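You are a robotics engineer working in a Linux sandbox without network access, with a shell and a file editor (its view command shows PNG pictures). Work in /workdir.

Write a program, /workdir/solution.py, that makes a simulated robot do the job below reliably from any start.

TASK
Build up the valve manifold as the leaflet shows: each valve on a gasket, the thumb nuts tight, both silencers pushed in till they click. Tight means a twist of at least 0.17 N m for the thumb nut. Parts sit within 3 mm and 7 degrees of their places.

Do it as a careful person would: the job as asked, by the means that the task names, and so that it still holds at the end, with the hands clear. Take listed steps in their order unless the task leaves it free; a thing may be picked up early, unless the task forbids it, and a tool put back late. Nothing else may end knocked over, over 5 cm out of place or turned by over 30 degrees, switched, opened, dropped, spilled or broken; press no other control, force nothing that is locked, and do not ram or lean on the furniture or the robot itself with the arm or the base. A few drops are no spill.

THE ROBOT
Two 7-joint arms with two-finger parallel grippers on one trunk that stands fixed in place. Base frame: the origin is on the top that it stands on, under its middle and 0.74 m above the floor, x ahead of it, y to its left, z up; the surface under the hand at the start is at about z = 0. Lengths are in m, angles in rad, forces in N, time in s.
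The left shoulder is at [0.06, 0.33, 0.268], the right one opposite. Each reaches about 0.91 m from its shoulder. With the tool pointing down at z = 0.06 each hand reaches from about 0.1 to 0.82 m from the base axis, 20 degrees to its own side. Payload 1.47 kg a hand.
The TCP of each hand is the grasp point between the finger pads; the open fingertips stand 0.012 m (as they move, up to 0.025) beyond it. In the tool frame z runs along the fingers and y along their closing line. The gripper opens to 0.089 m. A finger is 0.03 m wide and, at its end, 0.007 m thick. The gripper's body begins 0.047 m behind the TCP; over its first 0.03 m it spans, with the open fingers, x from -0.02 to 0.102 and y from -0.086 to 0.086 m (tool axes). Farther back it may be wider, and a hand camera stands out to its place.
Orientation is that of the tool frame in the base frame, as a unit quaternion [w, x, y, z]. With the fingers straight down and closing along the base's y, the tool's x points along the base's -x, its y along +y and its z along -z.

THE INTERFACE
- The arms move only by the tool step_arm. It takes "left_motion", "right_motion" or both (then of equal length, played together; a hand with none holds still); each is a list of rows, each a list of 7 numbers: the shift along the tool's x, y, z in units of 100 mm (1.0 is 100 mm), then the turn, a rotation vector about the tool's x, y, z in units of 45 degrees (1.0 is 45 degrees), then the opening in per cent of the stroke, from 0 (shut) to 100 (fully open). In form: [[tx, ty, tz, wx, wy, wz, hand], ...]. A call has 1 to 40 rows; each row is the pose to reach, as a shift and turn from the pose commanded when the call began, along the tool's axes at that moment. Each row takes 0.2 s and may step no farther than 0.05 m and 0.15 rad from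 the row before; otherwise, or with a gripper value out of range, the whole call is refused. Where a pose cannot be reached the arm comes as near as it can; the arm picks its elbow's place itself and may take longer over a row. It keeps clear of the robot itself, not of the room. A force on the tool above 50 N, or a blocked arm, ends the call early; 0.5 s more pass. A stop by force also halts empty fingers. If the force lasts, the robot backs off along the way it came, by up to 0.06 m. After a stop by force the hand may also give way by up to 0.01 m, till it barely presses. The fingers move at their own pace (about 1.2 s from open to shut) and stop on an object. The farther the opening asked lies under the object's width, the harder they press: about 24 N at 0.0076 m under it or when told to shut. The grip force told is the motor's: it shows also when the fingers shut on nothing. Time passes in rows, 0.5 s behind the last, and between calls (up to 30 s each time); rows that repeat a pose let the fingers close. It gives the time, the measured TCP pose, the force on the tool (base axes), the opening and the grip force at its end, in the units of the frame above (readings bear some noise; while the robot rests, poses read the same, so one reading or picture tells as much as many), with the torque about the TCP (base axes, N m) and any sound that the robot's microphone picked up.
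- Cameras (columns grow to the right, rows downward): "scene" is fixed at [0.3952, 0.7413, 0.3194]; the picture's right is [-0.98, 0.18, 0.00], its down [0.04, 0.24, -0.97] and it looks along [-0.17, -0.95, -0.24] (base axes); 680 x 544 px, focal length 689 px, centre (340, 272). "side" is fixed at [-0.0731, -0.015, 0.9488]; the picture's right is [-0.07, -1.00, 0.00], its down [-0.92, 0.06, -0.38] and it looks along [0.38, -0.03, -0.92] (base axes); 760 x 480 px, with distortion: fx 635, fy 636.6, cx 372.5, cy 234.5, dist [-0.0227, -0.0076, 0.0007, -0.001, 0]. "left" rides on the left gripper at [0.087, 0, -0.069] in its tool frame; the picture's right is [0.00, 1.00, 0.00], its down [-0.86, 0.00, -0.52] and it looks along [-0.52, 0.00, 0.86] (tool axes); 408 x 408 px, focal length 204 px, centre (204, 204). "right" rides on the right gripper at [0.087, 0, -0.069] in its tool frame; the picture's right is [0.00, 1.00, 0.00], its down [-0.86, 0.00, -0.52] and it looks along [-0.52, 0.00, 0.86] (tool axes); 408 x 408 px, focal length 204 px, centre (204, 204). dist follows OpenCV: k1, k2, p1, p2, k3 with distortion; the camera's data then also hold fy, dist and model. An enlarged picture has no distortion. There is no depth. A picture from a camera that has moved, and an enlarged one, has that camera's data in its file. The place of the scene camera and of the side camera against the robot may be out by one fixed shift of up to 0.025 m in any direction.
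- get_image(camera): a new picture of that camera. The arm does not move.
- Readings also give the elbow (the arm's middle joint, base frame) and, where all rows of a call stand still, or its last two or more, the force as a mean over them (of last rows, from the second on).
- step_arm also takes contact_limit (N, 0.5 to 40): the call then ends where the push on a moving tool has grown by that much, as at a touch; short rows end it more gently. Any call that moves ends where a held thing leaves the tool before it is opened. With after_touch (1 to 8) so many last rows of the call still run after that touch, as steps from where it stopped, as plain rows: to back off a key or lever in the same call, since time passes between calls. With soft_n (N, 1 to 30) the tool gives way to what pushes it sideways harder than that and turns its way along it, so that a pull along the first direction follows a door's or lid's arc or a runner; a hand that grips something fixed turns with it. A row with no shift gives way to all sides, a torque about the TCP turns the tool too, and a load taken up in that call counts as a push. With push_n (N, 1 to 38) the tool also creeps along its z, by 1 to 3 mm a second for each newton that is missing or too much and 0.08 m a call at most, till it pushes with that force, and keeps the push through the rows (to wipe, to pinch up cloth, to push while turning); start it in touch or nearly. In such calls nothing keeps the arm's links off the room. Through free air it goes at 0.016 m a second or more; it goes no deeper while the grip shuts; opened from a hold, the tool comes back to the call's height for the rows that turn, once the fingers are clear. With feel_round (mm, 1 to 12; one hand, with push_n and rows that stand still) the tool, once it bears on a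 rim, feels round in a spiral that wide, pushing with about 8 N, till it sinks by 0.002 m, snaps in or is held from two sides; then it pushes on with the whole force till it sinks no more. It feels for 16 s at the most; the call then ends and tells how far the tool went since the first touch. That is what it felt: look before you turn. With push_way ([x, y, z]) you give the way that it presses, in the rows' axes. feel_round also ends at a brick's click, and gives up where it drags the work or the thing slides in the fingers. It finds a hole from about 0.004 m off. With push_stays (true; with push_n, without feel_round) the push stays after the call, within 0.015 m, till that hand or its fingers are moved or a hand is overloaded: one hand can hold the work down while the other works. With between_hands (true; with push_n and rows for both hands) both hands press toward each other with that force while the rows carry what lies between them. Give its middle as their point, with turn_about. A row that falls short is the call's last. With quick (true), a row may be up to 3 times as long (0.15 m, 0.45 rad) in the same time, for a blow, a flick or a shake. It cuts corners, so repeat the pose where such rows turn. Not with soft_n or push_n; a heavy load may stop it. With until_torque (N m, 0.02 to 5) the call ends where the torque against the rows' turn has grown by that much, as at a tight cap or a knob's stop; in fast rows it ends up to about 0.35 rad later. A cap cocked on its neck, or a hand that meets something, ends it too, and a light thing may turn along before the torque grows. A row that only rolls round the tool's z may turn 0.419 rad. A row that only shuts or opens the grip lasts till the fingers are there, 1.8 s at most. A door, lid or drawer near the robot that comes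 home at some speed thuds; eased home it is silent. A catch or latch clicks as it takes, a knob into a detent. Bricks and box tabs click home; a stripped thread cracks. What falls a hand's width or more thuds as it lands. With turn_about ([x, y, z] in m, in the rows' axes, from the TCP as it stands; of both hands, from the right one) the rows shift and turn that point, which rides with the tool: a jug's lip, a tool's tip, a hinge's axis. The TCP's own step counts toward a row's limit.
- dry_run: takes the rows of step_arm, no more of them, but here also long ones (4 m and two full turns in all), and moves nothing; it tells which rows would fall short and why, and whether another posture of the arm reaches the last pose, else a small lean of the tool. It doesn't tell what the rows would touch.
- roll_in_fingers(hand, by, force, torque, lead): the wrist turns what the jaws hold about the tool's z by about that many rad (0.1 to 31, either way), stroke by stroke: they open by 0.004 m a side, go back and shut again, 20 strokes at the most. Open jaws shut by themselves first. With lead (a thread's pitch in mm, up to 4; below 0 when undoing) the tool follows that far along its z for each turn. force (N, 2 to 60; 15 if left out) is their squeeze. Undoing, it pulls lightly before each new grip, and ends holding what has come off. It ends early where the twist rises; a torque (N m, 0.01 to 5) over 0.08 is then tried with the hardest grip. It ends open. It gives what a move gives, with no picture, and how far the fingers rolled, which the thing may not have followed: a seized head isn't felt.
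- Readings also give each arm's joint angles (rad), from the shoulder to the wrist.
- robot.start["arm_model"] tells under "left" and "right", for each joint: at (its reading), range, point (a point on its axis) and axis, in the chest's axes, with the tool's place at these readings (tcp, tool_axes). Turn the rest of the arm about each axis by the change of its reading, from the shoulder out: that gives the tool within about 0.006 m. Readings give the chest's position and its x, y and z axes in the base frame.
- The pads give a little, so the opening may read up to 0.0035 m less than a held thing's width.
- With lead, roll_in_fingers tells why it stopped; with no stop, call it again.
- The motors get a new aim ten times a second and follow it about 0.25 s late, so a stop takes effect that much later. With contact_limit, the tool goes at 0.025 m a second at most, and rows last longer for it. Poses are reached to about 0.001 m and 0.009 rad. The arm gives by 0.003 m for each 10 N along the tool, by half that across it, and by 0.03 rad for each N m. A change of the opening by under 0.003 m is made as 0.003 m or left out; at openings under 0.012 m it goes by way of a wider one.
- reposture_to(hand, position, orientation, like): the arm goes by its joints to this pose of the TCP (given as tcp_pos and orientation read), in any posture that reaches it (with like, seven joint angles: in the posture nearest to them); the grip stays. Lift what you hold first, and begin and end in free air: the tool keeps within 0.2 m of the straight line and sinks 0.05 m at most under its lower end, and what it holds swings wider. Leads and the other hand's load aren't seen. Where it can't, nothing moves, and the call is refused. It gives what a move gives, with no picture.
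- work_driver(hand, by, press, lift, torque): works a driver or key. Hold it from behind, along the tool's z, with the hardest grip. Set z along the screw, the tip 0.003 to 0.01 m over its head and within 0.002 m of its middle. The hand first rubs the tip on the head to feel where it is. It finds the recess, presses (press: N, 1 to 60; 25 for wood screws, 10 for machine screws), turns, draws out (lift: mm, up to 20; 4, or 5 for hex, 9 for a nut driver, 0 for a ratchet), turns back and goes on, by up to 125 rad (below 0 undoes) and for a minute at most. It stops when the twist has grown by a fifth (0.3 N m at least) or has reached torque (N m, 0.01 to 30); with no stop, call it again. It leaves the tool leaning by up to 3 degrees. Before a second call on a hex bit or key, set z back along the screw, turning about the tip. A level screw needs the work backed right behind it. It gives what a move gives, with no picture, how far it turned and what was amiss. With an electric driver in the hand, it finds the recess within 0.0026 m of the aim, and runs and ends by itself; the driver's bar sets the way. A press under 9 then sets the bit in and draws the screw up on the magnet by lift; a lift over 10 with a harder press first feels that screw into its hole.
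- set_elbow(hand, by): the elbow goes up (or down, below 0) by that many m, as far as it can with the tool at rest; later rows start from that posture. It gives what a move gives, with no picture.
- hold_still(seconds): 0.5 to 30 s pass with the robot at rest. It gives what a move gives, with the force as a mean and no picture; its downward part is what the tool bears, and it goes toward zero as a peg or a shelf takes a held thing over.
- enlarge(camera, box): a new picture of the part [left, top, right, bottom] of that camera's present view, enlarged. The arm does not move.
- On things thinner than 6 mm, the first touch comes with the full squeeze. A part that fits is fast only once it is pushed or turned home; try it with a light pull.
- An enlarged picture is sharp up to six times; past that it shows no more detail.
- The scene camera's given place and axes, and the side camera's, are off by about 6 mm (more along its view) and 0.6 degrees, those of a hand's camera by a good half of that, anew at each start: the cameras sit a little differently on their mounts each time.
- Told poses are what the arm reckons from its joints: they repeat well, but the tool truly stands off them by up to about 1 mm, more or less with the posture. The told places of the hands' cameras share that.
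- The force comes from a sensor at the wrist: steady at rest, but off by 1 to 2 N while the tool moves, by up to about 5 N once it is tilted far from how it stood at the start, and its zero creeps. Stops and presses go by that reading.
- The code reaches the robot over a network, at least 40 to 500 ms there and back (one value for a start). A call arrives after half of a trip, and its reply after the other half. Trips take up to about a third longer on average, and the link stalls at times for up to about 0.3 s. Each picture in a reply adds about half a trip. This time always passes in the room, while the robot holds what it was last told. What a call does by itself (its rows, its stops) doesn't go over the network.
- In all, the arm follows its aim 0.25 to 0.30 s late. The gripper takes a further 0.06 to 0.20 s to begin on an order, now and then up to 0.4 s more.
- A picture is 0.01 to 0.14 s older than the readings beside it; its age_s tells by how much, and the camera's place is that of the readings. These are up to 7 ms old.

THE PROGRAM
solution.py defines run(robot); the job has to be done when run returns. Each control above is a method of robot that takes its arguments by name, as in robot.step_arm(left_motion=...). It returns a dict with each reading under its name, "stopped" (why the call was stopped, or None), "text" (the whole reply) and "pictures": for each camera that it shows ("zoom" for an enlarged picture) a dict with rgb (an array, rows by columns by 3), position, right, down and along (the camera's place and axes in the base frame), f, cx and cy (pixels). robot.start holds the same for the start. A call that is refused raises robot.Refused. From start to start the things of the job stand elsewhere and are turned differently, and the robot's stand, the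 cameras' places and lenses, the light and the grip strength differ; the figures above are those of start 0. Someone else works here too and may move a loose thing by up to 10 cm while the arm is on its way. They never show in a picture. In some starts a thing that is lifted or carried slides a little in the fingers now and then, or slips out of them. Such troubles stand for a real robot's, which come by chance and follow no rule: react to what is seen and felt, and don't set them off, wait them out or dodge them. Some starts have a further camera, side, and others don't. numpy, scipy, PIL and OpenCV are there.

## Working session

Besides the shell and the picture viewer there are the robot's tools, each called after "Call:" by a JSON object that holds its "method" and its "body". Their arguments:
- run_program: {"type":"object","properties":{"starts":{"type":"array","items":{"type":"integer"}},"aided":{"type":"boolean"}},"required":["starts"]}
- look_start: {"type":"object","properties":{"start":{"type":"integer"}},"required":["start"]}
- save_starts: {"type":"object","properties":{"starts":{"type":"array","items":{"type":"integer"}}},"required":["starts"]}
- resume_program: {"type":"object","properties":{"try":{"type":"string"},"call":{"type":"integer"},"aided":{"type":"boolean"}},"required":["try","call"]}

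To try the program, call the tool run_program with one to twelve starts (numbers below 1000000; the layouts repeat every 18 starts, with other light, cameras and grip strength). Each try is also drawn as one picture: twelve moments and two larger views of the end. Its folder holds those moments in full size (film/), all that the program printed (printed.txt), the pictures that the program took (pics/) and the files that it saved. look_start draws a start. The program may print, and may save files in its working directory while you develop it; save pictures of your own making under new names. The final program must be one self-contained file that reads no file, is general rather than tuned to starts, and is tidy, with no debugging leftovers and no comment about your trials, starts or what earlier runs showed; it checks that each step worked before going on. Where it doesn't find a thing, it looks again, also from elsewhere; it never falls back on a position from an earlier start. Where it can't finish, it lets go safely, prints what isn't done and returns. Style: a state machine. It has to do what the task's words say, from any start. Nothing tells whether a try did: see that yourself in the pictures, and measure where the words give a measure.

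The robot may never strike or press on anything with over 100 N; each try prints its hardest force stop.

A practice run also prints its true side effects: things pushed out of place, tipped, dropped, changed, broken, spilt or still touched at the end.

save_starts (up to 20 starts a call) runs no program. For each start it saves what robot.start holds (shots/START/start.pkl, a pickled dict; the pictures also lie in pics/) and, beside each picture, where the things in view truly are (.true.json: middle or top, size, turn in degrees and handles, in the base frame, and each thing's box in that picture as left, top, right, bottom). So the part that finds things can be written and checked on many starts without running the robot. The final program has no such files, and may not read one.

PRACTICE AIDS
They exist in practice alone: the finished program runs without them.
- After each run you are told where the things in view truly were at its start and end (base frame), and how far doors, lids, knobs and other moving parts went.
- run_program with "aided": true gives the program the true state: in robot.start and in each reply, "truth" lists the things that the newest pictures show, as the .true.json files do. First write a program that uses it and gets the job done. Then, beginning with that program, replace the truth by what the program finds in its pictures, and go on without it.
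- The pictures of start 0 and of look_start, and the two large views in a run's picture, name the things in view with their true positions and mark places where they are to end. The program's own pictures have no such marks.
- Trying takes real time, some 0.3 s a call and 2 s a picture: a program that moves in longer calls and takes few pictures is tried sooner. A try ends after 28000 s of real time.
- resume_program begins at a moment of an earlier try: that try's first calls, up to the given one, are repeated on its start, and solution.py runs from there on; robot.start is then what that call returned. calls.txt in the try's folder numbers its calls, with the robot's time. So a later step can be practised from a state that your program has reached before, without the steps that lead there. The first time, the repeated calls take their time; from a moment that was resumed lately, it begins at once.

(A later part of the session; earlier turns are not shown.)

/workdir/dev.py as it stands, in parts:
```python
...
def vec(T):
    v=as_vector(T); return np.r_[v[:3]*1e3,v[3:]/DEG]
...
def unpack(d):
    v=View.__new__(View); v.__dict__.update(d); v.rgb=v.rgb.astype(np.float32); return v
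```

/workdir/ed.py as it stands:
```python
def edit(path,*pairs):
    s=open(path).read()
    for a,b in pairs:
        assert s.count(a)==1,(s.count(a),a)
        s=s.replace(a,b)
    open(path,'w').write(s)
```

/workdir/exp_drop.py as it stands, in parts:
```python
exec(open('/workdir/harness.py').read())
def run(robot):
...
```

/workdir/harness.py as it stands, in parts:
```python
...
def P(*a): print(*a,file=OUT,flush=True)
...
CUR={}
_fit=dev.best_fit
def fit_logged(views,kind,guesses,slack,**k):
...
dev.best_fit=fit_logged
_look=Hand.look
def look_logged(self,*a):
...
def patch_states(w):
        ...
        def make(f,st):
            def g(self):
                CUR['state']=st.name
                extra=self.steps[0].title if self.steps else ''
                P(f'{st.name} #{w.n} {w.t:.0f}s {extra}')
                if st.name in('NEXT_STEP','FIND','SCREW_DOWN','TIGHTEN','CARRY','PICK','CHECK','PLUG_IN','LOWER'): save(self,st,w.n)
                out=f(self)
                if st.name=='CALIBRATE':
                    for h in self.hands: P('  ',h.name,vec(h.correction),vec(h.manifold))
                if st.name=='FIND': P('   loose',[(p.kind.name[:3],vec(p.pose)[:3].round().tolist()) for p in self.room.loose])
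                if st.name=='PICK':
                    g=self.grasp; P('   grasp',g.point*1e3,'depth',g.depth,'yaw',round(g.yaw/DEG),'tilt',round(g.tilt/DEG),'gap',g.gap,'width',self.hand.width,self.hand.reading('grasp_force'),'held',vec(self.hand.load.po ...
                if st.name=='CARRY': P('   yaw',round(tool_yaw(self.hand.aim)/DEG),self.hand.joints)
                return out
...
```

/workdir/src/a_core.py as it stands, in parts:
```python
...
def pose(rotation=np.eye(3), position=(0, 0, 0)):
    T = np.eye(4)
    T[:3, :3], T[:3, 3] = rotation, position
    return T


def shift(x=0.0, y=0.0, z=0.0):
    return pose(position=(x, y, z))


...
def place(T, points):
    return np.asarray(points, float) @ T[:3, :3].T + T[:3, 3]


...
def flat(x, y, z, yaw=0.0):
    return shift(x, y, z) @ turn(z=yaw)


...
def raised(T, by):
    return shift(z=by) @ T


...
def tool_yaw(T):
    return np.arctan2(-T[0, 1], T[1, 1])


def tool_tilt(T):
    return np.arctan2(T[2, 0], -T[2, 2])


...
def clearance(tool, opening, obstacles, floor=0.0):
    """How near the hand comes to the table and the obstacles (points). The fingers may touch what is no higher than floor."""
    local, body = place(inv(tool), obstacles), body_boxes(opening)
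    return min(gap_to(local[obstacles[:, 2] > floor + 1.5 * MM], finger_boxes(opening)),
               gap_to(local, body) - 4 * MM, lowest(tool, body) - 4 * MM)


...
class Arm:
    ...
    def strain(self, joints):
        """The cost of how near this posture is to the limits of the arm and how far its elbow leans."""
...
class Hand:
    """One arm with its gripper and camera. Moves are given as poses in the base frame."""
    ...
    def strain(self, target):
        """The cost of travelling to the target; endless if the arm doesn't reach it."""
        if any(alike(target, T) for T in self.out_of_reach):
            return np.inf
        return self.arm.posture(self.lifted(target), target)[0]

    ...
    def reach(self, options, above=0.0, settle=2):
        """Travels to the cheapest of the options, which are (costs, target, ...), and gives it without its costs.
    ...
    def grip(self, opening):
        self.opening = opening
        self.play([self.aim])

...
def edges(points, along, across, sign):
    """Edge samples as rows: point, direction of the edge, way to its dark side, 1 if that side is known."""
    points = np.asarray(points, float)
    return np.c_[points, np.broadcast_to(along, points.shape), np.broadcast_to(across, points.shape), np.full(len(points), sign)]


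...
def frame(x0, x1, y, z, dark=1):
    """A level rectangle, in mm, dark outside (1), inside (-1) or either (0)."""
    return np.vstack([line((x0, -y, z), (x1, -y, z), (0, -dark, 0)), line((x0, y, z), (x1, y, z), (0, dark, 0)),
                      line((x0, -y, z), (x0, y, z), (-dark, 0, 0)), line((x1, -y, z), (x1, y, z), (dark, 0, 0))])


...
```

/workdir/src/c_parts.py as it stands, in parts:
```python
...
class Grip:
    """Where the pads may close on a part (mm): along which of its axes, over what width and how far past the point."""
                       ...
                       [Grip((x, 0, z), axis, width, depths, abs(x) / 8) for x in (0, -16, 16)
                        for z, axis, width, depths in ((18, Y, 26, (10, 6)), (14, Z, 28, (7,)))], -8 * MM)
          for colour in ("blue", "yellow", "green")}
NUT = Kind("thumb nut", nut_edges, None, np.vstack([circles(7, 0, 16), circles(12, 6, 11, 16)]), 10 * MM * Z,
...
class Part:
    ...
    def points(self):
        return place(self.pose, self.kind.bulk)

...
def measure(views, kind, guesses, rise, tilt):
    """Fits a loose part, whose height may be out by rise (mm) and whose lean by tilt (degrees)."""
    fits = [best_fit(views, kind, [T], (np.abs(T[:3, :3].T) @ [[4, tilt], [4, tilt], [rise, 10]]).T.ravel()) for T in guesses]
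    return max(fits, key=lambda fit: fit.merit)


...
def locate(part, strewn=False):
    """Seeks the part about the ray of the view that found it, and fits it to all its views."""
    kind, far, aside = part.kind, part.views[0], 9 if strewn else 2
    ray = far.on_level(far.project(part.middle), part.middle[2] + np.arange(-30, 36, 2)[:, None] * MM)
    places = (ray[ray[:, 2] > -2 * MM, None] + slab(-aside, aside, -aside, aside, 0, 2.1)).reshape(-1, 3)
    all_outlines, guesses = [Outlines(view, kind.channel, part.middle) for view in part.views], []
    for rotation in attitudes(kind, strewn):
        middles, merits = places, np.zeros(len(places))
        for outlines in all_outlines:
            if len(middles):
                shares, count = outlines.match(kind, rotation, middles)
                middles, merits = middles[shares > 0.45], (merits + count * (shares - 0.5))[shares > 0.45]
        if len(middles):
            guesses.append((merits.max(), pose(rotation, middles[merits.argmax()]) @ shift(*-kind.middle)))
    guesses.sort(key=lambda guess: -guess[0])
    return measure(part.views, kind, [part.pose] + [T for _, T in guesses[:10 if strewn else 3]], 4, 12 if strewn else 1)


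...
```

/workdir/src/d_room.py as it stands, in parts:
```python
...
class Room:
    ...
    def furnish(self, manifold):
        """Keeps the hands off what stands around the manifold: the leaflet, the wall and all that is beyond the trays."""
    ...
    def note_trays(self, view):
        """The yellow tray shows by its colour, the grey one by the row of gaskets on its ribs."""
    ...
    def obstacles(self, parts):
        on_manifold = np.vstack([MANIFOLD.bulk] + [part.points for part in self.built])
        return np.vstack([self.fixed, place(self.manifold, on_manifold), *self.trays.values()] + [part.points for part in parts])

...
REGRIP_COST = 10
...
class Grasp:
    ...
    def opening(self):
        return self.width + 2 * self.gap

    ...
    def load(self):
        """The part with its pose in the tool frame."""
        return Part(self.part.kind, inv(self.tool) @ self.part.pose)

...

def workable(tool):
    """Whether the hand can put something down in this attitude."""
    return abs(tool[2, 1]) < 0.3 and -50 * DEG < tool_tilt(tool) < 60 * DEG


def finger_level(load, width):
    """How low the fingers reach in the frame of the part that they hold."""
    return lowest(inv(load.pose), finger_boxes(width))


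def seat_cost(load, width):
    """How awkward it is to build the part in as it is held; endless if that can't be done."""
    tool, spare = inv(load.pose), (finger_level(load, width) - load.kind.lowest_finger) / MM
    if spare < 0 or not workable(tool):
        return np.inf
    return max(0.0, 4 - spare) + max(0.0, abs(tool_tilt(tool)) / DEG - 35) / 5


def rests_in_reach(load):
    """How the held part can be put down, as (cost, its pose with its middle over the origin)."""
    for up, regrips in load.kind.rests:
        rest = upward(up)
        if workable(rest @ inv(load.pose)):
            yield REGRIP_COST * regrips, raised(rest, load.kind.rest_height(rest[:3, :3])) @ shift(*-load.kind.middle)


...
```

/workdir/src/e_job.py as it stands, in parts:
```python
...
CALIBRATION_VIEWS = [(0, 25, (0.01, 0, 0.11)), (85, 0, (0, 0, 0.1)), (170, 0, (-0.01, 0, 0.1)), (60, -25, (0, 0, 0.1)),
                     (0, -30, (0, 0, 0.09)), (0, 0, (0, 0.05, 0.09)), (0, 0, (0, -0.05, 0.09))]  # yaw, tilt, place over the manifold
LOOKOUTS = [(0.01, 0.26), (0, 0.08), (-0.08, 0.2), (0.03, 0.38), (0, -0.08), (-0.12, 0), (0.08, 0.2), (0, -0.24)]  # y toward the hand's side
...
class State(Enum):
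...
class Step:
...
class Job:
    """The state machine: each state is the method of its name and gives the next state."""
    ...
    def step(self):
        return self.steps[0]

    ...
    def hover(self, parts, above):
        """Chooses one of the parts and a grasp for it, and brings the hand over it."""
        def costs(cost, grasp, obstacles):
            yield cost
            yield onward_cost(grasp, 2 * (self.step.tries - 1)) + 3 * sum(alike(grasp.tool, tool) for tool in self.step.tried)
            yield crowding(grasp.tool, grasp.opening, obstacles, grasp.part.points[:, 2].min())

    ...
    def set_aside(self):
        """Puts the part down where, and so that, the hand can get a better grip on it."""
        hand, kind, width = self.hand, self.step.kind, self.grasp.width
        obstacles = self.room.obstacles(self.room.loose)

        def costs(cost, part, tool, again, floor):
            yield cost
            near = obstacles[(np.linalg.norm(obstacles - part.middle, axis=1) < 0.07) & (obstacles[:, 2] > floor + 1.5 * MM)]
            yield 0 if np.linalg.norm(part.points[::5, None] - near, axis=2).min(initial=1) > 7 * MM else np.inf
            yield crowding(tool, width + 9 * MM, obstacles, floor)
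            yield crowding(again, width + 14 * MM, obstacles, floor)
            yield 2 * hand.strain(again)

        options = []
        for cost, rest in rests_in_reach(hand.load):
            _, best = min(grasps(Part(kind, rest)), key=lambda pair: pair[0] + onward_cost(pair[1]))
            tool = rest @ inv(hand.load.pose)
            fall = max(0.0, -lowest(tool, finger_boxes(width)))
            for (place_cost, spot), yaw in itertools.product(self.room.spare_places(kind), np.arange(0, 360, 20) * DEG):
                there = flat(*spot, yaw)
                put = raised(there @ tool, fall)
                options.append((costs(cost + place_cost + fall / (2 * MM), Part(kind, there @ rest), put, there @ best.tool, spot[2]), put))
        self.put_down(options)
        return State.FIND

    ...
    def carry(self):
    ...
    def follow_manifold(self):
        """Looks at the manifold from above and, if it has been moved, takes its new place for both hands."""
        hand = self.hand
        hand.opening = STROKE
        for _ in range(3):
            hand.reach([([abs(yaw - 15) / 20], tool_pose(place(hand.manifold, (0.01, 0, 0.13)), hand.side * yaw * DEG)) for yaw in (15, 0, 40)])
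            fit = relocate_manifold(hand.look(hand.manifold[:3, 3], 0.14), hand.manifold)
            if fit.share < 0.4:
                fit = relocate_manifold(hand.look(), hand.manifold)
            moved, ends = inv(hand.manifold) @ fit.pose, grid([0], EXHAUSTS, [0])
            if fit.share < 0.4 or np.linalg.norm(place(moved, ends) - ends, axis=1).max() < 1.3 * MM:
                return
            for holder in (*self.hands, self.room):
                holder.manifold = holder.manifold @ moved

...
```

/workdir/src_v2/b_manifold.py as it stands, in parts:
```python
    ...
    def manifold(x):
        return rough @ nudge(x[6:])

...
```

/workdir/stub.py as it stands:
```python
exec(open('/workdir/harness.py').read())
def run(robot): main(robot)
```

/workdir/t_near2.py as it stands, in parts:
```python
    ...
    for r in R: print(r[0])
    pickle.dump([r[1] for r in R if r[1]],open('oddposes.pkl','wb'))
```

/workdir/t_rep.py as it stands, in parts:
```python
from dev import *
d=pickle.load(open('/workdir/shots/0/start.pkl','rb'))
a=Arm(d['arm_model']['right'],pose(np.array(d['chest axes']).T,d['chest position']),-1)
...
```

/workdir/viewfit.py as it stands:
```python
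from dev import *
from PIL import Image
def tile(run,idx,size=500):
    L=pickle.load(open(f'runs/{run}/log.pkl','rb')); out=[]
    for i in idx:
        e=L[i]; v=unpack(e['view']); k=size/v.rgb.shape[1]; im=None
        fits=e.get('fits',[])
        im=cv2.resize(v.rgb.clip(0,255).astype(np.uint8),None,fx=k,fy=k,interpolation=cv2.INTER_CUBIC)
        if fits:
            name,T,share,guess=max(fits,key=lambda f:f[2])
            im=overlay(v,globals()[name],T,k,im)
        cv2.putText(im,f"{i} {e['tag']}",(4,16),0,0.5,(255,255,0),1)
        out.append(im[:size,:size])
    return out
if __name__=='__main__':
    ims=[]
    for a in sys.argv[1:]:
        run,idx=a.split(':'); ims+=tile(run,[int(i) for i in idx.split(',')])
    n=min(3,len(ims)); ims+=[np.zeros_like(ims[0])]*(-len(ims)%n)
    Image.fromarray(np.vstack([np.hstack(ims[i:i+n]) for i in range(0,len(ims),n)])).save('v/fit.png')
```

```bash
cd /workdir && sed -i 's/axis=1).max() < 1.3 \* MM/axis=1).max() < 1.4 * MM/' src/e_job.py && python - <<'E'
from ed import edit
s=open('harness.py').read()
a=s.index('_fit=dev.best_fit'); b=s.index('_look=Hand.look')
s=s[:a]+'''def logged(name):
    f=getattr(dev,name)
    def g(*a,**k):
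        fit=f(*a,**k); who=sys._getframe(1).f_code.co_name
        if who in('follow_load','check','inspect','study','follow_manifold'):
            kind,guess=(a[1],a[2][0]) if name=='best_fit' else (a[0].kind,a[0].pose) if name=='locate' else (MANIFOLD,a[1])
            moved=vec(inv(guess)@fit.pose)
            if name!='relocate_manifold' or fit.share<0.55 or np.abs(moved).max()>0.8:
                P(f'   fit {who} v{len(LOG)-1} share {fit.share:.2f} moved',moved,'at',vec(fit.pose)[:3],'up',fit.pose[2,:3])
            LOG[-1].setdefault('fits',[]).append((kind.edges.__name__,fit.pose,fit.share,guess,who))
        return fit
    setattr(dev,name,g)
for _n in('best_fit','locate','relocate_manifold'): logged(_n)
_stock=Job.take_stock
def stock(self,view,strewn):
    t0=time.time(); _stock(self,view,strewn)
    P(f'   stock v{len(LOG)-1} strewn={strewn} {time.time()-t0:.1f}s',[(p.kind.name[:3],(p.middle*1e3).round().astype(int).tolist(),round(float(p.sureness),2)) for p in self.room.loose],list(self.room.trays))
Job.take_stock=stock
'''+s[b:]
open('harness.py','w').write(s)
edit('harness.py',
("""                if st.name=='FIND': P('   loose',[(p.kind.name[:3],vec(p.pose)[:3].round().tolist()) for p in self.room.loose])
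""",""),
("P('   grasp',g.point*1e3,'depth',g.depth,'yaw',round(g.yaw/DEG),'tilt'","P('   grasp',g.frame[:3,3]*1e3,g.grip.point,'depth',round(g.depth*1e3,1),'yaw',round(tool_yaw(g.tool)/DEG),'roll',round(np.arcsin(g.tool[2,1])/DEG),'tilt'"),
("if st.name=='CARRY': P('   yaw',round(tool_yaw(self.hand.aim)/DEG),","if st.name in('CARRY','SET_ASIDE'): P('   yaw',round(tool_yaw(self.hand.aim)/DEG),'tilt',round(tool_tilt(self.hand.aim)/DEG),"),
("('NEXT_STEP','FIND','SCREW_DOWN','TIGHTEN','CARRY','PICK','CHECK','PLUG_IN','LOWER')","('NEXT_STEP','FIND','SCREW_DOWN','TIGHTEN','CARRY','PICK','CHECK','SET_ASIDE','LOWER','RECOVER','PRESS_HOME')"),
("P(f'{st.name} #{w.n} {w.t:.0f}s {extra}')","P(f'{st.name} #{w.n} {w.t:.0f}s cpu {time.process_time():.0f} {extra}')"),
)
edit('viewfit.py',("name,T,share,guess=max","name,T,share,guess,*_=max"))
E
cat > t_plan.py <<'E'
# offline: plans the way of oddly lying parts to their seats
from dev import *
import types
O=pickle.load(open('oddposes.pkl','rb'))
def make(start):
    D=pickle.load(open(f'runs/026_start{start}/drops.pkl','rb'))
    robot=types.SimpleNamespace(start=pickle.load(open('shots/0/start.pkl','rb')))
    job=Job(robot); M=D[0]['manifold']; job.room.furnish(M)
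    for h in job.hands: h.manifold=M
    for e in D:
        if e['tag']=='far' and job.room.yellow_tray is None: job.room.note_trays(unpack(e['view']))
    job.room.trays['grey']=place(flat(M[0,3]-0.035,M[1,3]+0.262,0),GREY_TRAY_POINTS)
    return job
def travel(self,target,above=0,settle=2):
    ok=self.strain(target)<np.inf
    if ok: self.last=target
    return ok
Hand.travel=travel
def put_down(self,options):
    tool,=self.hand.reach(options); self.new=Part(self.hand.load.kind,tool@self.hand.load.pose); self.hand.load=None
Job.put_down=put_down
Job.follow_load=lambda self:None
def plan(job,kind,T,built=()):
    job.hand=job.right if kind.is_round else job.left
    z={GASKET:0,NUT:0.031,SILENCER:-STEM_LENGTH}.get(kind,0.003)
    job.steps=[Step('',job.hand,kind,shift(0,0.104 if kind is SILENCER else 0.05,z))]; job.room.built=list(built)
    part=Part(kind,T); out=[]
    for n in range(5):
        job.step.tries+=1; job.room.loose=[part]; t0=time.time(); job.hand.load=None; job.hand.opening=STROKE
        try: job.hover([part],0)
        except OutOfReach: return out+['NO GRASP']
        g=job.grasp; job.hand.load=g.load; job.room.loose=[]; job.hand.opening=0
        gap=clearance(g.tool,g.opening,job.room.obstacles([]),part.points[:,2].min())
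        out.append(f"pick {g.grip.point}{'XYZ'[g.grip.axis.argmax()]} yaw {tool_yaw(g.tool)/DEG:.0f} tilt {g.tilt/DEG:.0f} roll {np.arcsin(g.tool[2,1])/DEG:.0f} gap {min(gap*1e3,99):.1f} str {job.hand.strain(g.tool):.1f} {time.time()-t0:.1f}s"); t0=time.time()
        if job.carry() is State.LOWER: return out+[f'seat yaw {tool_yaw(job.hand.last)/DEG:.0f} tilt {tool_tilt(job.hand.last)/DEG:.0f} str {job.hand.strain(job.hand.last):.1f} low {finger_level(g.load,g.width)*1e3:.1f}']
        try: job.set_aside()
        except OutOfReach: return out+['NO PLACE']
        part=job.new; out.append(f"aside at {((part.middle-job.room.manifold[:3,3])*1e3).round()} up {part.pose[2,:3].round(1)} tilt {tool_tilt(job.hand.last)/DEG:.0f} {time.time()-t0:.1f}s")
    return out+['LOOP']
if __name__=='__main__':
    jobs={}
    for start,i,k,T in O:
        job=jobs.get(start) or jobs.setdefault(start,make(start))
        print(start,i,KINDS[k].name,((Part(KINDS[k],T).middle-job.room.manifold[:3,3])*1e3).round(),'up',T[2,:3].round(2))
        for l in plan(job,KINDS[k],T): print('      ',l)
E
python t_plan.py
```

```text
30 8 thumb nut [   7. -219.  -17.] up [-0.03 -0.05  1.  ]
       pick (0, 0, 11.5)Y yaw 147 tilt -12 roll 0 gap 11.2 str 0.1 0.3s
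       seat yaw -140 tilt -16 str 0.0 low 4.1
30 10 thumb nut [  5. -68.  11.] up [-0.14  0.01  0.99]
       pick (0, 0, 11.5)Y yaw 131 tilt 0 roll -0 gap 5.5 str 0.3 0.1s
       seat yaw -140 tilt -8 str 0.0 low 3.0
30 12 thumb nut [ -12. -158.  -25.] up [-0.07 -0.02 -1.  ]
       pick (0, 0, 11.5)Y yaw -94 tilt 45 roll 2 gap 1.3 str 0.6 0.8s
       aside at [ 0. 92. 20.] up [ 1. -0.  0.] tilt -41 3.1s
       pick (0, 0, 14)Y yaw -160 tilt 55 roll 0 gap 6.6 str 0.7 0.1s
       seat yaw -140 tilt -35 str 0.0 low -5.4
30 18 blue valve [ 20. 147. -20.] up [ 0.01 -1.   -0.01]
       pick (-16, 0, 14)Z yaw -0 tilt 45 roll -1 gap -3.6 str 0.5 0.2s
       aside at [ -0. -92.  37.] up [ 1. -0.  0.] tilt -45 0.2s
       pick (0, 0, 18)Y yaw 80 tilt 55 roll 0 gap 12.5 str 0.4 0.1s
       seat yaw 180 tilt -35 str 0.1 low -2.8
30 20 yellow valve [18. 73. 18.] up [-0.22 -0.01  0.98]
       pick (16, 0, 18)Y yaw 179 tilt 0 roll 0 gap 9.1 str 0.2 0.1s
       seat yaw 180 tilt 13 str 0.2 low 5.0
31 8 thumb nut [ -46. -193.  -15.] up [-1.   -0.   -0.08]
       pick (0, 0, 11.5)Y yaw 126 tilt -24 roll -0 gap 4.6 str 0.3 0.2s
       aside at [   5. -213.  -17.] up [ 1. -0.  0.] tilt -29 1.9s
       pick (0, 0, 14)Y yaw 120 tilt 55 roll 0 gap 8.3 str 0.5 0.1s
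       seat yaw -120 tilt -35 str 0.0 low -5.4
31 10 thumb nut [ -9. -29.  11.] up [-0.13 -0.03  0.99]
       pick (0, 0, 11.5)Y yaw -91 tilt 0 roll -2 gap 4.7 str 0.1 0.1s
       seat yaw -120 tilt -7 str 0.0 low 3.1
31 12 thumb nut [ -17. -213.  -17.] up [-0.12  0.1   0.99]
       pick (0, 0, 11.5)Y yaw -116 tilt -12 roll -5 gap 5.7 str 0.1 0.5s
       seat yaw -120 tilt -20 str 0.0 low 3.1
31 18 yellow valve [ 25. 147. -17.] up [-0.06 -0.01  1.  ]
       pick (16, 0, 18)Y yaw -178 tilt -12 roll 1 gap -2.1 str 0.1 0.3s
       seat yaw -180 tilt -8 str 0.1 low 8.8
32 8 thumb nut [ -16. -120.    9.] up [-0.14 -0.06  0.99]
       pick (0, 0, 11.5)Y yaw 172 tilt -12 roll -2 gap 5.7 str 0.1 0.3s
       seat yaw -130 tilt -4 str 0.0 low 7.1
32 10 thumb nut [ -16. -121.    9.] up [-0.23 -0.02  0.97]
       pick (0, 0, 11.5)Y yaw -129 tilt 0 roll 0 gap 4.1 str 0.7 0.1s
       seat yaw -130 tilt 13 str 0.0 low 1.7
32 12 thumb nut [ -12. -157.  -27.] up [-0.05 -0.05 -1.  ]
       pick (0, 0, 11.5)Y yaw -80 tilt 45 roll 2 gap 2.6 str 0.5 0.8s
       aside at [   8. -256.  -24.] up [ 0.  0. -1.] tilt 48 4.0s
       pick (0, 0, 11.5)Y yaw 77 tilt 45 roll -0 gap 4.9 str 0.5 0.5s
       aside at [  -8. -226.  -22.] up [ 0. -0. -1.] tilt 45 4.5s
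       pick (0, 0, 11.5)Y yaw 96 tilt 45 roll 0 gap 5.3 str 0.5 0.6s
       aside at [   8. -256.  -22.] up [-0. -0. -1.] tilt 45 4.1s
       pick (0, 0, 11.5)Y yaw 75 tilt 45 roll 0 gap 6.7 str 0.5 0.5s
       aside at [   8. -256.  -22.] up [ 0. -0. -1.] tilt 45 4.1s
       pick (0, 0, 11.5)Y yaw 69 tilt 45 roll -0 gap 8.7 str 0.5 0.5s
       aside at [  -8. -226.  -22.] up [-0. -0. -1.] tilt 45 4.4s
       LOOP
32 18 yellow valve [ 14. 107.  15.] up [ 0.01 -0.12  0.99]
       pick (0, 0, 18)Y yaw 171 tilt 0 roll 7 gap 14.4 str 0.1 0.0s
       seat yaw 180 tilt -0 str 0.2 low 7.9
33 8 thumb nut [-15. -27.  20.] up [-0.37 -0.04 -0.93]
       pick (0, 0, 11.5)Y yaw 172 tilt -12 roll -0 gap -1.1 str 0.1 0.1s
       aside at [ -18. -234.  -21.] up [-0.  0. -1.] tilt -34 2.9s
       pick (0, 0, 11.5)Y yaw 101 tilt 45 roll 0 gap 14.8 str 0.5 0.6s
       aside at [  -7. -256.  -21.] up [-0. -0. -1.] tilt 45 4.3s
       pick (0, 0, 11.5)Y yaw 67 tilt 45 roll 0 gap 6.6 str 0.7 0.6s
       aside at [  -7. -256.  -21.] up [ 0. -0. -1.] tilt 45 4.2s
       pick (0, 0, 11.5)Y yaw 65 tilt 45 roll -0 gap 7.2 str 0.7 0.6s
       aside at [  -7. -212.  -21.] up [-0. -0. -1.] tilt 45 4.3s
       pick (0, 0, 11.5)Y yaw 116 tilt 45 roll -0 gap 6.7 str 0.5 0.5s
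       aside at [  -7. -212.  -21.] up [ 0. -0. -1.] tilt 45 4.3s
       LOOP
33 10 thumb nut [-11. -29.   5.] up [-0.68  0.04 -0.73]
       pick (0, 0, 11.5)Y yaw -21 tilt 12 roll 0 gap -1.3 str 0.4 0.1s
       aside at [ -18. -234.  -15.] up [ 0.  0. -1.] tilt -31 3.2s
       pick (0, 0, 11.5)Y yaw 106 tilt 45 roll -0 gap 16.2 str 0.5 0.6s
       aside at [  -7. -212.  -21.] up [-0.  0. -1.] tilt 45 4.2s
       pick (0, 0, 11.5)Y yaw 113 tilt 45 roll -0 gap 5.4 str 0.5 0.5s
       aside at [  -7. -212.  -21.] up [ 0. -0. -1.] tilt 45 4.2s
       pick (0, 0, 11.5)Y yaw 115 tilt 45 roll -0 gap 6.3 str 0.5 0.5s
       aside at [  -7. -212.  -21.] up [ 0. -0. -1.] tilt 45 4.2s
       pick (0, 0, 11.5)Y yaw 120 tilt 45 roll 0 gap 7.8 str 0.5 0.5s
       aside at [  -7. -256.  -21.] up [-0. -0. -1.] tilt 45 4.2s
       LOOP
33 12 thumb nut [-10. -70.   8.] up [ 0.06 -0.   -1.  ]
       pick (0, 0, 11.5)Y yaw -88 tilt 45 roll -3 gap 4.4 str 0.4 0.5s
       aside at [  -7. -212.  -21.] up [-0.  0. -1.] tilt 45 4.2s
       pick (0, 0, 11.5)Y yaw 113 tilt 45 roll 0 gap 5.5 str 0.5 0.5s
       aside at [  -7. -256.  -21.] up [ 0.  0. -1.] tilt 45 4.2s
       pick (0, 0, 11.5)Y yaw 64 tilt 45 roll -0 gap 7.5 str 0.7 0.6s
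       aside at [  -7. -212.  -21.] up [-0.  0. -1.] tilt 45 4.3s
       pick (0, 0, 11.5)Y yaw 113 tilt 45 roll -0 gap 5.4 str 0.5 0.6s
       aside at [  -7. -212.  -21.] up [-0. -0. -1.] tilt 45 4.4s
       pick (0, 0, 11.5)Y yaw 118 tilt 45 roll -0 gap 7.0 str 0.5 0.6s
       aside at [  -7. -212.  -21.] up [ 0. -0. -1.] tilt 45 4.4s
       LOOP
33 18 blue valve [ 15. 148. -15.] up [-0.   -0.84 -0.54]
       pick (-16, 0, 14)Z yaw 175 tilt 12 roll 33 gap -3.6 str 1.9 0.3s
       aside at [  0. -92.  13.] up [-0. -1.  0.] tilt 12 0.1s
       pick (0, 0, 14)Z yaw 0 tilt 45 roll 0 gap 8.0 str 0.4 0.1s
       aside at [  0. -92.  32.] up [1. 0. 0.] tilt -45 0.2s
       pick (0, 0, 18)Y yaw 100 tilt 55 roll -0 gap 9.8 str 0.0 0.1s
       seat yaw -180 tilt -35 str 0.1 low -2.8
33 20 gasket [-31. 140. -25.] up [ 0.   -0.55  0.83]
       pick (0, 0, 1.5)X yaw 87 tilt 55 roll -0 gap 0.8 str 1.0 0.2s
       seat yaw 90 tilt 22 str 0.3 low -3.2
33 22 yellow valve [ 42. 230. -14.] up [-0.    0.01 -1.  ]
       pick (16, 0, 18)Y yaw 179 tilt 45 roll 0 gap 5.7 str 1.7 0.3s
       aside at [  0. -92.  54.] up [-1.  0.  0.] tilt -45 0.4s
       pick (0, 0, 18)Y yaw 80 tilt 55 roll 0 gap 42.5 str 0.4 0.1s
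       aside at [-0. 92. 17.] up [0. 0. 1.] tilt -35 0.2s
       pick (0, 0, 18)Y yaw 180 tilt 0 roll 0 gap 9.0 str 0.1 0.0s
       seat yaw 0 tilt 0 str 0.4 low 8.0
34 8 thumb nut [ -61. -170.  -22.] up [0.04 0.   1.  ]
       pick (0, 0, 11.5)Y yaw -177 tilt -12 roll -0 gap 1.1 str 0.2 1.0s
       seat yaw -120 tilt -14 str 0.0 low 4.4
34 10 thumb nut [ -3. -69.  11.] up [-0.08  0.02  1.  ]
       pick (0, 0, 11.5)Y yaw -74 tilt 0 roll 4 gap 4.9 str 0.2 0.1s
       seat yaw -120 tilt 2 str 0.0 low 4.4
34 12 thumb nut [   1. -314.  -17.] up [-0.09  0.08  0.99]
       pick (0, 0, 11.5)Y yaw -162 tilt -12 roll 7 gap 9.2 str 0.0 0.4s
       seat yaw -120 tilt -10 str 0.0 low 5.4
34 18 gasket [-6. 32.  1.] up [-0.    0.01  1.  ]
       pick (0, 0, 1.5)X yaw 91 tilt 0 roll 0 gap 21.2 str 0.1 0.1s
       seat yaw 90 tilt 1 str 0.1 low -3.2
34 20 yellow valve [ 30. 147. -20.] up [-0.    1.    0.02]
       pick (16, 0, 14)Z yaw -179 tilt -12 roll 1 gap -2.2 str 0.1 0.2s
       aside at [  0. -92.  13.] up [-0.  1.  0.] tilt -12 0.1s
       pick (0, 0, 14)Z yaw -0 tilt 45 roll -0 gap 8.0 str 0.4 0.1s
       aside at [  0. -92.  32.] up [1. 0. 0.] tilt -45 0.3s
       pick (0, 0, 18)Y yaw 60 tilt 45 roll -0 gap 5.8 str 0.4 0.1s
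       seat yaw -180 tilt -45 str 0.1 low -3.2
34 22 gasket [-17. 191. -20.] up [-0.    0.48  0.88]
       pick (0, 0, 1.5)X yaw -91 tilt 35 roll -0 gap 2.7 str 0.5 0.1s
       seat yaw -90 tilt 6 str 0.4 low -1.7
35 8 thumb nut [ -22. -118.   10.] up [-0.08  0.03  1.  ]
       pick (0, 0, 11.5)Y yaw -159 tilt -12 roll -0 gap 33.1 str 0.0 0.6s
       seat yaw -140 tilt -17 str 0.0 low 3.9
35 10 thumb nut [ -19. -158.  -23.] up [ 0.   -0.03  1.  ]
       pick (0, 0, 11.5)Y yaw 95 tilt -24 roll 0 gap 5.7 str 1.0 1.6s
       seat yaw -140 tilt -26 str 0.0 low 7.9
35 12 thumb nut [-21. -93.  10.] up [-0.12 -0.03  0.99]
       pick (0, 0, 11.5)Y yaw 134 tilt -12 roll 4 gap 7.7 str 0.2 1.1s
       seat yaw -140 tilt -18 str 0.0 low 3.5
35 18 blue valve [ -1. 148. -15.] up [0.01 0.53 0.85]
       NO GRASP
35 20 yellow valve [ 36. 207. -15.] up [ 0.  0. -1.]
       pick (0, 0, 18)Y yaw 167 tilt 45 roll 0 gap 6.0 str 0.5 0.1s
       aside at [ 0. 92. 54.] up [-1. -0.  0.] tilt -45 0.4s
       pick (0, 0, 18)Y yaw 140 tilt 55 roll -0 gap 99.0 str 0.5 0.1s
       aside at [ 0. 92. 17.] up [-0. -0.  1.] tilt -35 0.2s
       pick (0, 0, 18)Y yaw 180 tilt 0 roll -0 gap 9.0 str 0.2 0.0s
       seat yaw -0 tilt -0 str 0.3 low 8.0
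```

```bash
cd /workdir && python - <<'E'
from ed import edit
edit('src/c_parts.py',
('''(14, Z, 28, (7,)))], -8 * MM)''','''(14, Z, 28, (7,)))]
                       + [Grip((11, 0, 14), X, 86, (7,), 3)], -8 * MM)'''),
('''    return measure(part.views, kind, [part.pose] + [T for _, T in guesses[:10 if strewn else 3]], 4, 12 if strewn else 1)''',
'''    poses = [T for _, T in guesses[:10 if strewn else 4]]
    return measure(part.views, kind, poses + [part.pose] * (strewn or not poses), 4, 12 if strewn else 1)'''))
edit('src/d_room.py',
('return self.width + 2 * self.gap','return min(self.width + 2 * self.gap, STROKE)'),
('''def workable(tool):
    """Whether the hand can put something down in this attitude."""
    return abs(tool[2, 1]) < 0.3 and -50 * DEG < tool_tilt(tool) < 60 * DEG
''','''def awkwardness(tool):
    """The cost of putting something down with the tool in this attitude; endless if that can't be done."""
    tilt = tool_tilt(tool) / DEG
    return max(0.0, abs(tilt) - 35) / 4 if abs(tool[2, 1]) < 0.3 and -50 < tilt < 60 else np.inf
'''),
('''    """How awkward it is to build the part in as it is held; endless if that can't be done."""
    tool, spare = inv(load.pose), (finger_level(load, width) - load.kind.lowest_finger) / MM
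    if spare < 0 or not workable(tool):
        return np.inf
    return max(0.0, 4 - spare) + max(0.0, abs(tool_tilt(tool)) / DEG - 35) / 5
''','''    """The cost of building the part in as it is held; endless if that can't be done."""
    spare = (finger_level(load, width) - load.kind.lowest_finger) / MM
    return max(0.0, 4 - spare) + awkwardness(inv(load.pose)) if spare > 0 else np.inf
'''),
('''        if workable(rest @ inv(load.pose)):
            yield REGRIP_COST * regrips, raised(''','''        cost = REGRIP_COST * regrips + awkwardness(rest @ inv(load.pose))
        if cost < np.inf:
            yield cost, raised('''))
edit('src/e_job.py',('costs(cost + place_cost + fall','costs(3 * cost + place_cost + fall'))
E
python t_plan.py | awk '/^[0-9]/{h=$0;n=0;b="";next}{b=b"\n"$0;n++; if($0~/seat|LOOP|NO /){ if(n>2||h~/valve/||$0!~/seat/) print h b}}'
```

```text
30 12 thumb nut [ -12. -158.  -25.] up [-0.07 -0.02 -1.  ]
       pick (0, 0, 11.5)Y yaw -94 tilt 45 roll 2 gap 1.3 str 0.6 0.7s
       aside at [ 0. 92. 20.] up [ 1. -0.  0.] tilt -41 1.7s
       pick (0, 0, 14)Y yaw -160 tilt 55 roll 0 gap 6.6 str 0.7 0.1s
       seat yaw -140 tilt -35 str 0.0 low -5.4
30 18 blue valve [ 20. 147. -20.] up [ 0.01 -1.   -0.01]
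       pick (11, 0, 14)X yaw 90 tilt 55 roll -0 gap 6.5 str 0.5 0.1s
       aside at [ 0. 92. 20.] up [0. 0. 1.] tilt -36 0.1s
       pick (0, 0, 18)Y yaw 140 tilt 0 roll 0 gap 7.9 str 0.1 0.0s
       seat yaw -0 tilt -0 str 0.3 low 8.0
30 20 yellow valve [18. 73. 18.] up [-0.22 -0.01  0.98]
       pick (16, 0, 18)Y yaw 179 tilt 0 roll 0 gap 9.1 str 0.2 0.1s
       seat yaw 180 tilt 13 str 0.2 low 5.0
31 8 thumb nut [ -46. -193.  -15.] up [-1.   -0.   -0.08]
       pick (0, 0, 11.5)Y yaw 126 tilt -24 roll -0 gap 4.6 str 0.3 0.2s
       aside at [   5. -213.  -17.] up [ 1. -0.  0.] tilt -29 1.9s
       pick (0, 0, 14)Y yaw 120 tilt 55 roll 0 gap 8.3 str 0.5 0.1s
       seat yaw -120 tilt -35 str 0.0 low -5.4
31 18 yellow valve [ 25. 147. -17.] up [-0.06 -0.01  1.  ]
       pick (11, 0, 14)X yaw -88 tilt 0 roll -4 gap 5.9 str 0.4 0.2s
       seat yaw -90 tilt 1 str 0.4 low 6.9
32 12 thumb nut [ -12. -157.  -27.] up [-0.05 -0.05 -1.  ]
       pick (0, 0, 11.5)Y yaw -80 tilt 45 roll 2 gap 2.6 str 0.5 0.9s
       aside at [ 0. 92. 20.] up [1. 0. 0.] tilt -42 2.0s
       pick (0, 0, 14)Y yaw 140 tilt 55 roll 0 gap 10.7 str 0.4 0.0s
       seat yaw -130 tilt -35 str 0.0 low -5.4
32 18 yellow valve [ 14. 107.  15.] up [ 0.01 -0.12  0.99]
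       pick (0, 0, 18)Y yaw 171 tilt 0 roll 7 gap 14.4 str 0.1 0.0s
       seat yaw 180 tilt -0 str 0.2 low 7.9
33 8 thumb nut [-15. -27.  20.] up [-0.37 -0.04 -0.93]
       pick (0, 0, 11.5)Y yaw 172 tilt -24 roll -0 gap -1.2 str 0.1 0.1s
       aside at [  16. -212.   -9.] up [ 1. -0.  0.] tilt 44 2.1s
       pick (0, 0, 14)Y yaw 140 tilt 55 roll 0 gap 18.2 str 1.2 0.1s
       seat yaw -130 tilt -35 str 0.0 low -5.4
33 10 thumb nut [-11. -29.   5.] up [-0.68  0.04 -0.73]
       pick (0, 0, 11.5)Y yaw -21 tilt 12 roll 0 gap -1.3 str 0.4 0.1s
       aside at [  0. -92.  14.] up [ 0.  0. -1.] tilt -31 3.3s
       pick (0, 0, 11.5)Y yaw -78 tilt 55 roll 0 gap 70.7 str 0.5 0.5s
       aside at [  16. -212.   -9.] up [1. 0. 0.] tilt -35 2.0s
       pick (0, 0, 14)Y yaw 140 tilt 55 roll 0 gap 18.4 str 1.2 0.1s
       seat yaw -130 tilt -35 str 0.0 low -5.4
33 12 thumb nut [-10. -70.   8.] up [ 0.06 -0.   -1.  ]
       pick (0, 0, 11.5)Y yaw -88 tilt 55 roll -3 gap 4.6 str 0.5 0.4s
       aside at [  16. -212.   -9.] up [-1. -0.  0.] tilt -35 2.1s
       pick (0, 0, 14)Y yaw 140 tilt 55 roll 0 gap 18.4 str 1.2 0.1s
       seat yaw -130 tilt -35 str 0.0 low -5.4
33 18 blue valve [ 15. 148. -15.] up [-0.   -0.84 -0.54]
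       pick (11, 0, 14)X yaw -96 tilt 0 roll -0 gap 3.1 str 0.4 0.2s
       aside at [-0. 92. 14.] up [-0. -1.  0.] tilt 33 0.1s
       pick (11, 0, 14)X yaw 50 tilt 55 roll 0 gap 25.2 str 0.4 0.1s
       aside at [-0. 92. 20.] up [0. 0. 1.] tilt -35 0.1s
       pick (0, 0, 18)Y yaw 140 tilt 0 roll 0 gap 8.0 str 0.0 0.0s
       seat yaw 0 tilt 0 str 0.4 low 8.0
33 22 yellow valve [ 42. 230. -14.] up [-0.    0.01 -1.  ]
       pick (0, 0, 18)Y yaw 179 tilt 0 roll 0 gap 26.2 str 0.1 0.2s
       aside at [-0. 92. 14.] up [ 0.  0. -1.] tilt 0 0.2s
       pick (0, 0, 18)Y yaw 40 tilt 45 roll -0 gap 6.6 str 0.4 0.1s
       aside at [  0. -92.  32.] up [ 1. -0.  0.] tilt -45 0.3s
       pick (0, 0, 18)Y yaw 80 tilt 55 roll 0 gap 9.7 str 0.4 0.1s
       seat yaw -180 tilt -35 str 0.1 low -2.8
34 20 yellow valve [ 30. 147. -20.] up [-0.    1.    0.02]
       pick (11, 0, 14)X yaw -89 tilt 0 roll -0 gap 1.8 str 0.4 0.2s
       aside at [-0. 92. 13.] up [-0.  1.  0.] tilt 1 0.2s
       pick (11, 0, 14)X yaw 70 tilt 55 roll -0 gap 63.1 str 0.5 0.1s
       seat yaw -90 tilt -35 str 0.2 low -5.8
35 18 blue valve [ -1. 148. -15.] up [0.01 0.53 0.85]
       pick (11, 0, 14)X yaw -89 tilt 0 roll 0 gap 6.4 str 0.4 0.1s
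       seat yaw -90 tilt -32 str 0.3 low 0.1
35 20 yellow valve [ 36. 207. -15.] up [ 0.  0. -1.]
       pick (0, 0, 18)Y yaw 167 tilt 55 roll 0 gap 5.3 str 0.9 0.2s
       aside at [ 0. 92. 54.] up [-1. -0.  0.] tilt -35 0.4s
       pick (0, 0, 18)Y yaw 140 tilt 55 roll -0 gap 99.0 str 0.5 0.1s
       aside at [ 0. 92. 17.] up [ 0. -0.  1.] tilt -35 0.2s
       pick (0, 0, 18)Y yaw 180 tilt 0 roll -0 gap 9.0 str 0.2 0.0s
       seat yaw -0 tilt -0 str 0.3 low 8.0
```

```bash
cd /workdir && cp stub.py solution.py && cp -r src src_v3
```

```text
(no output)
```

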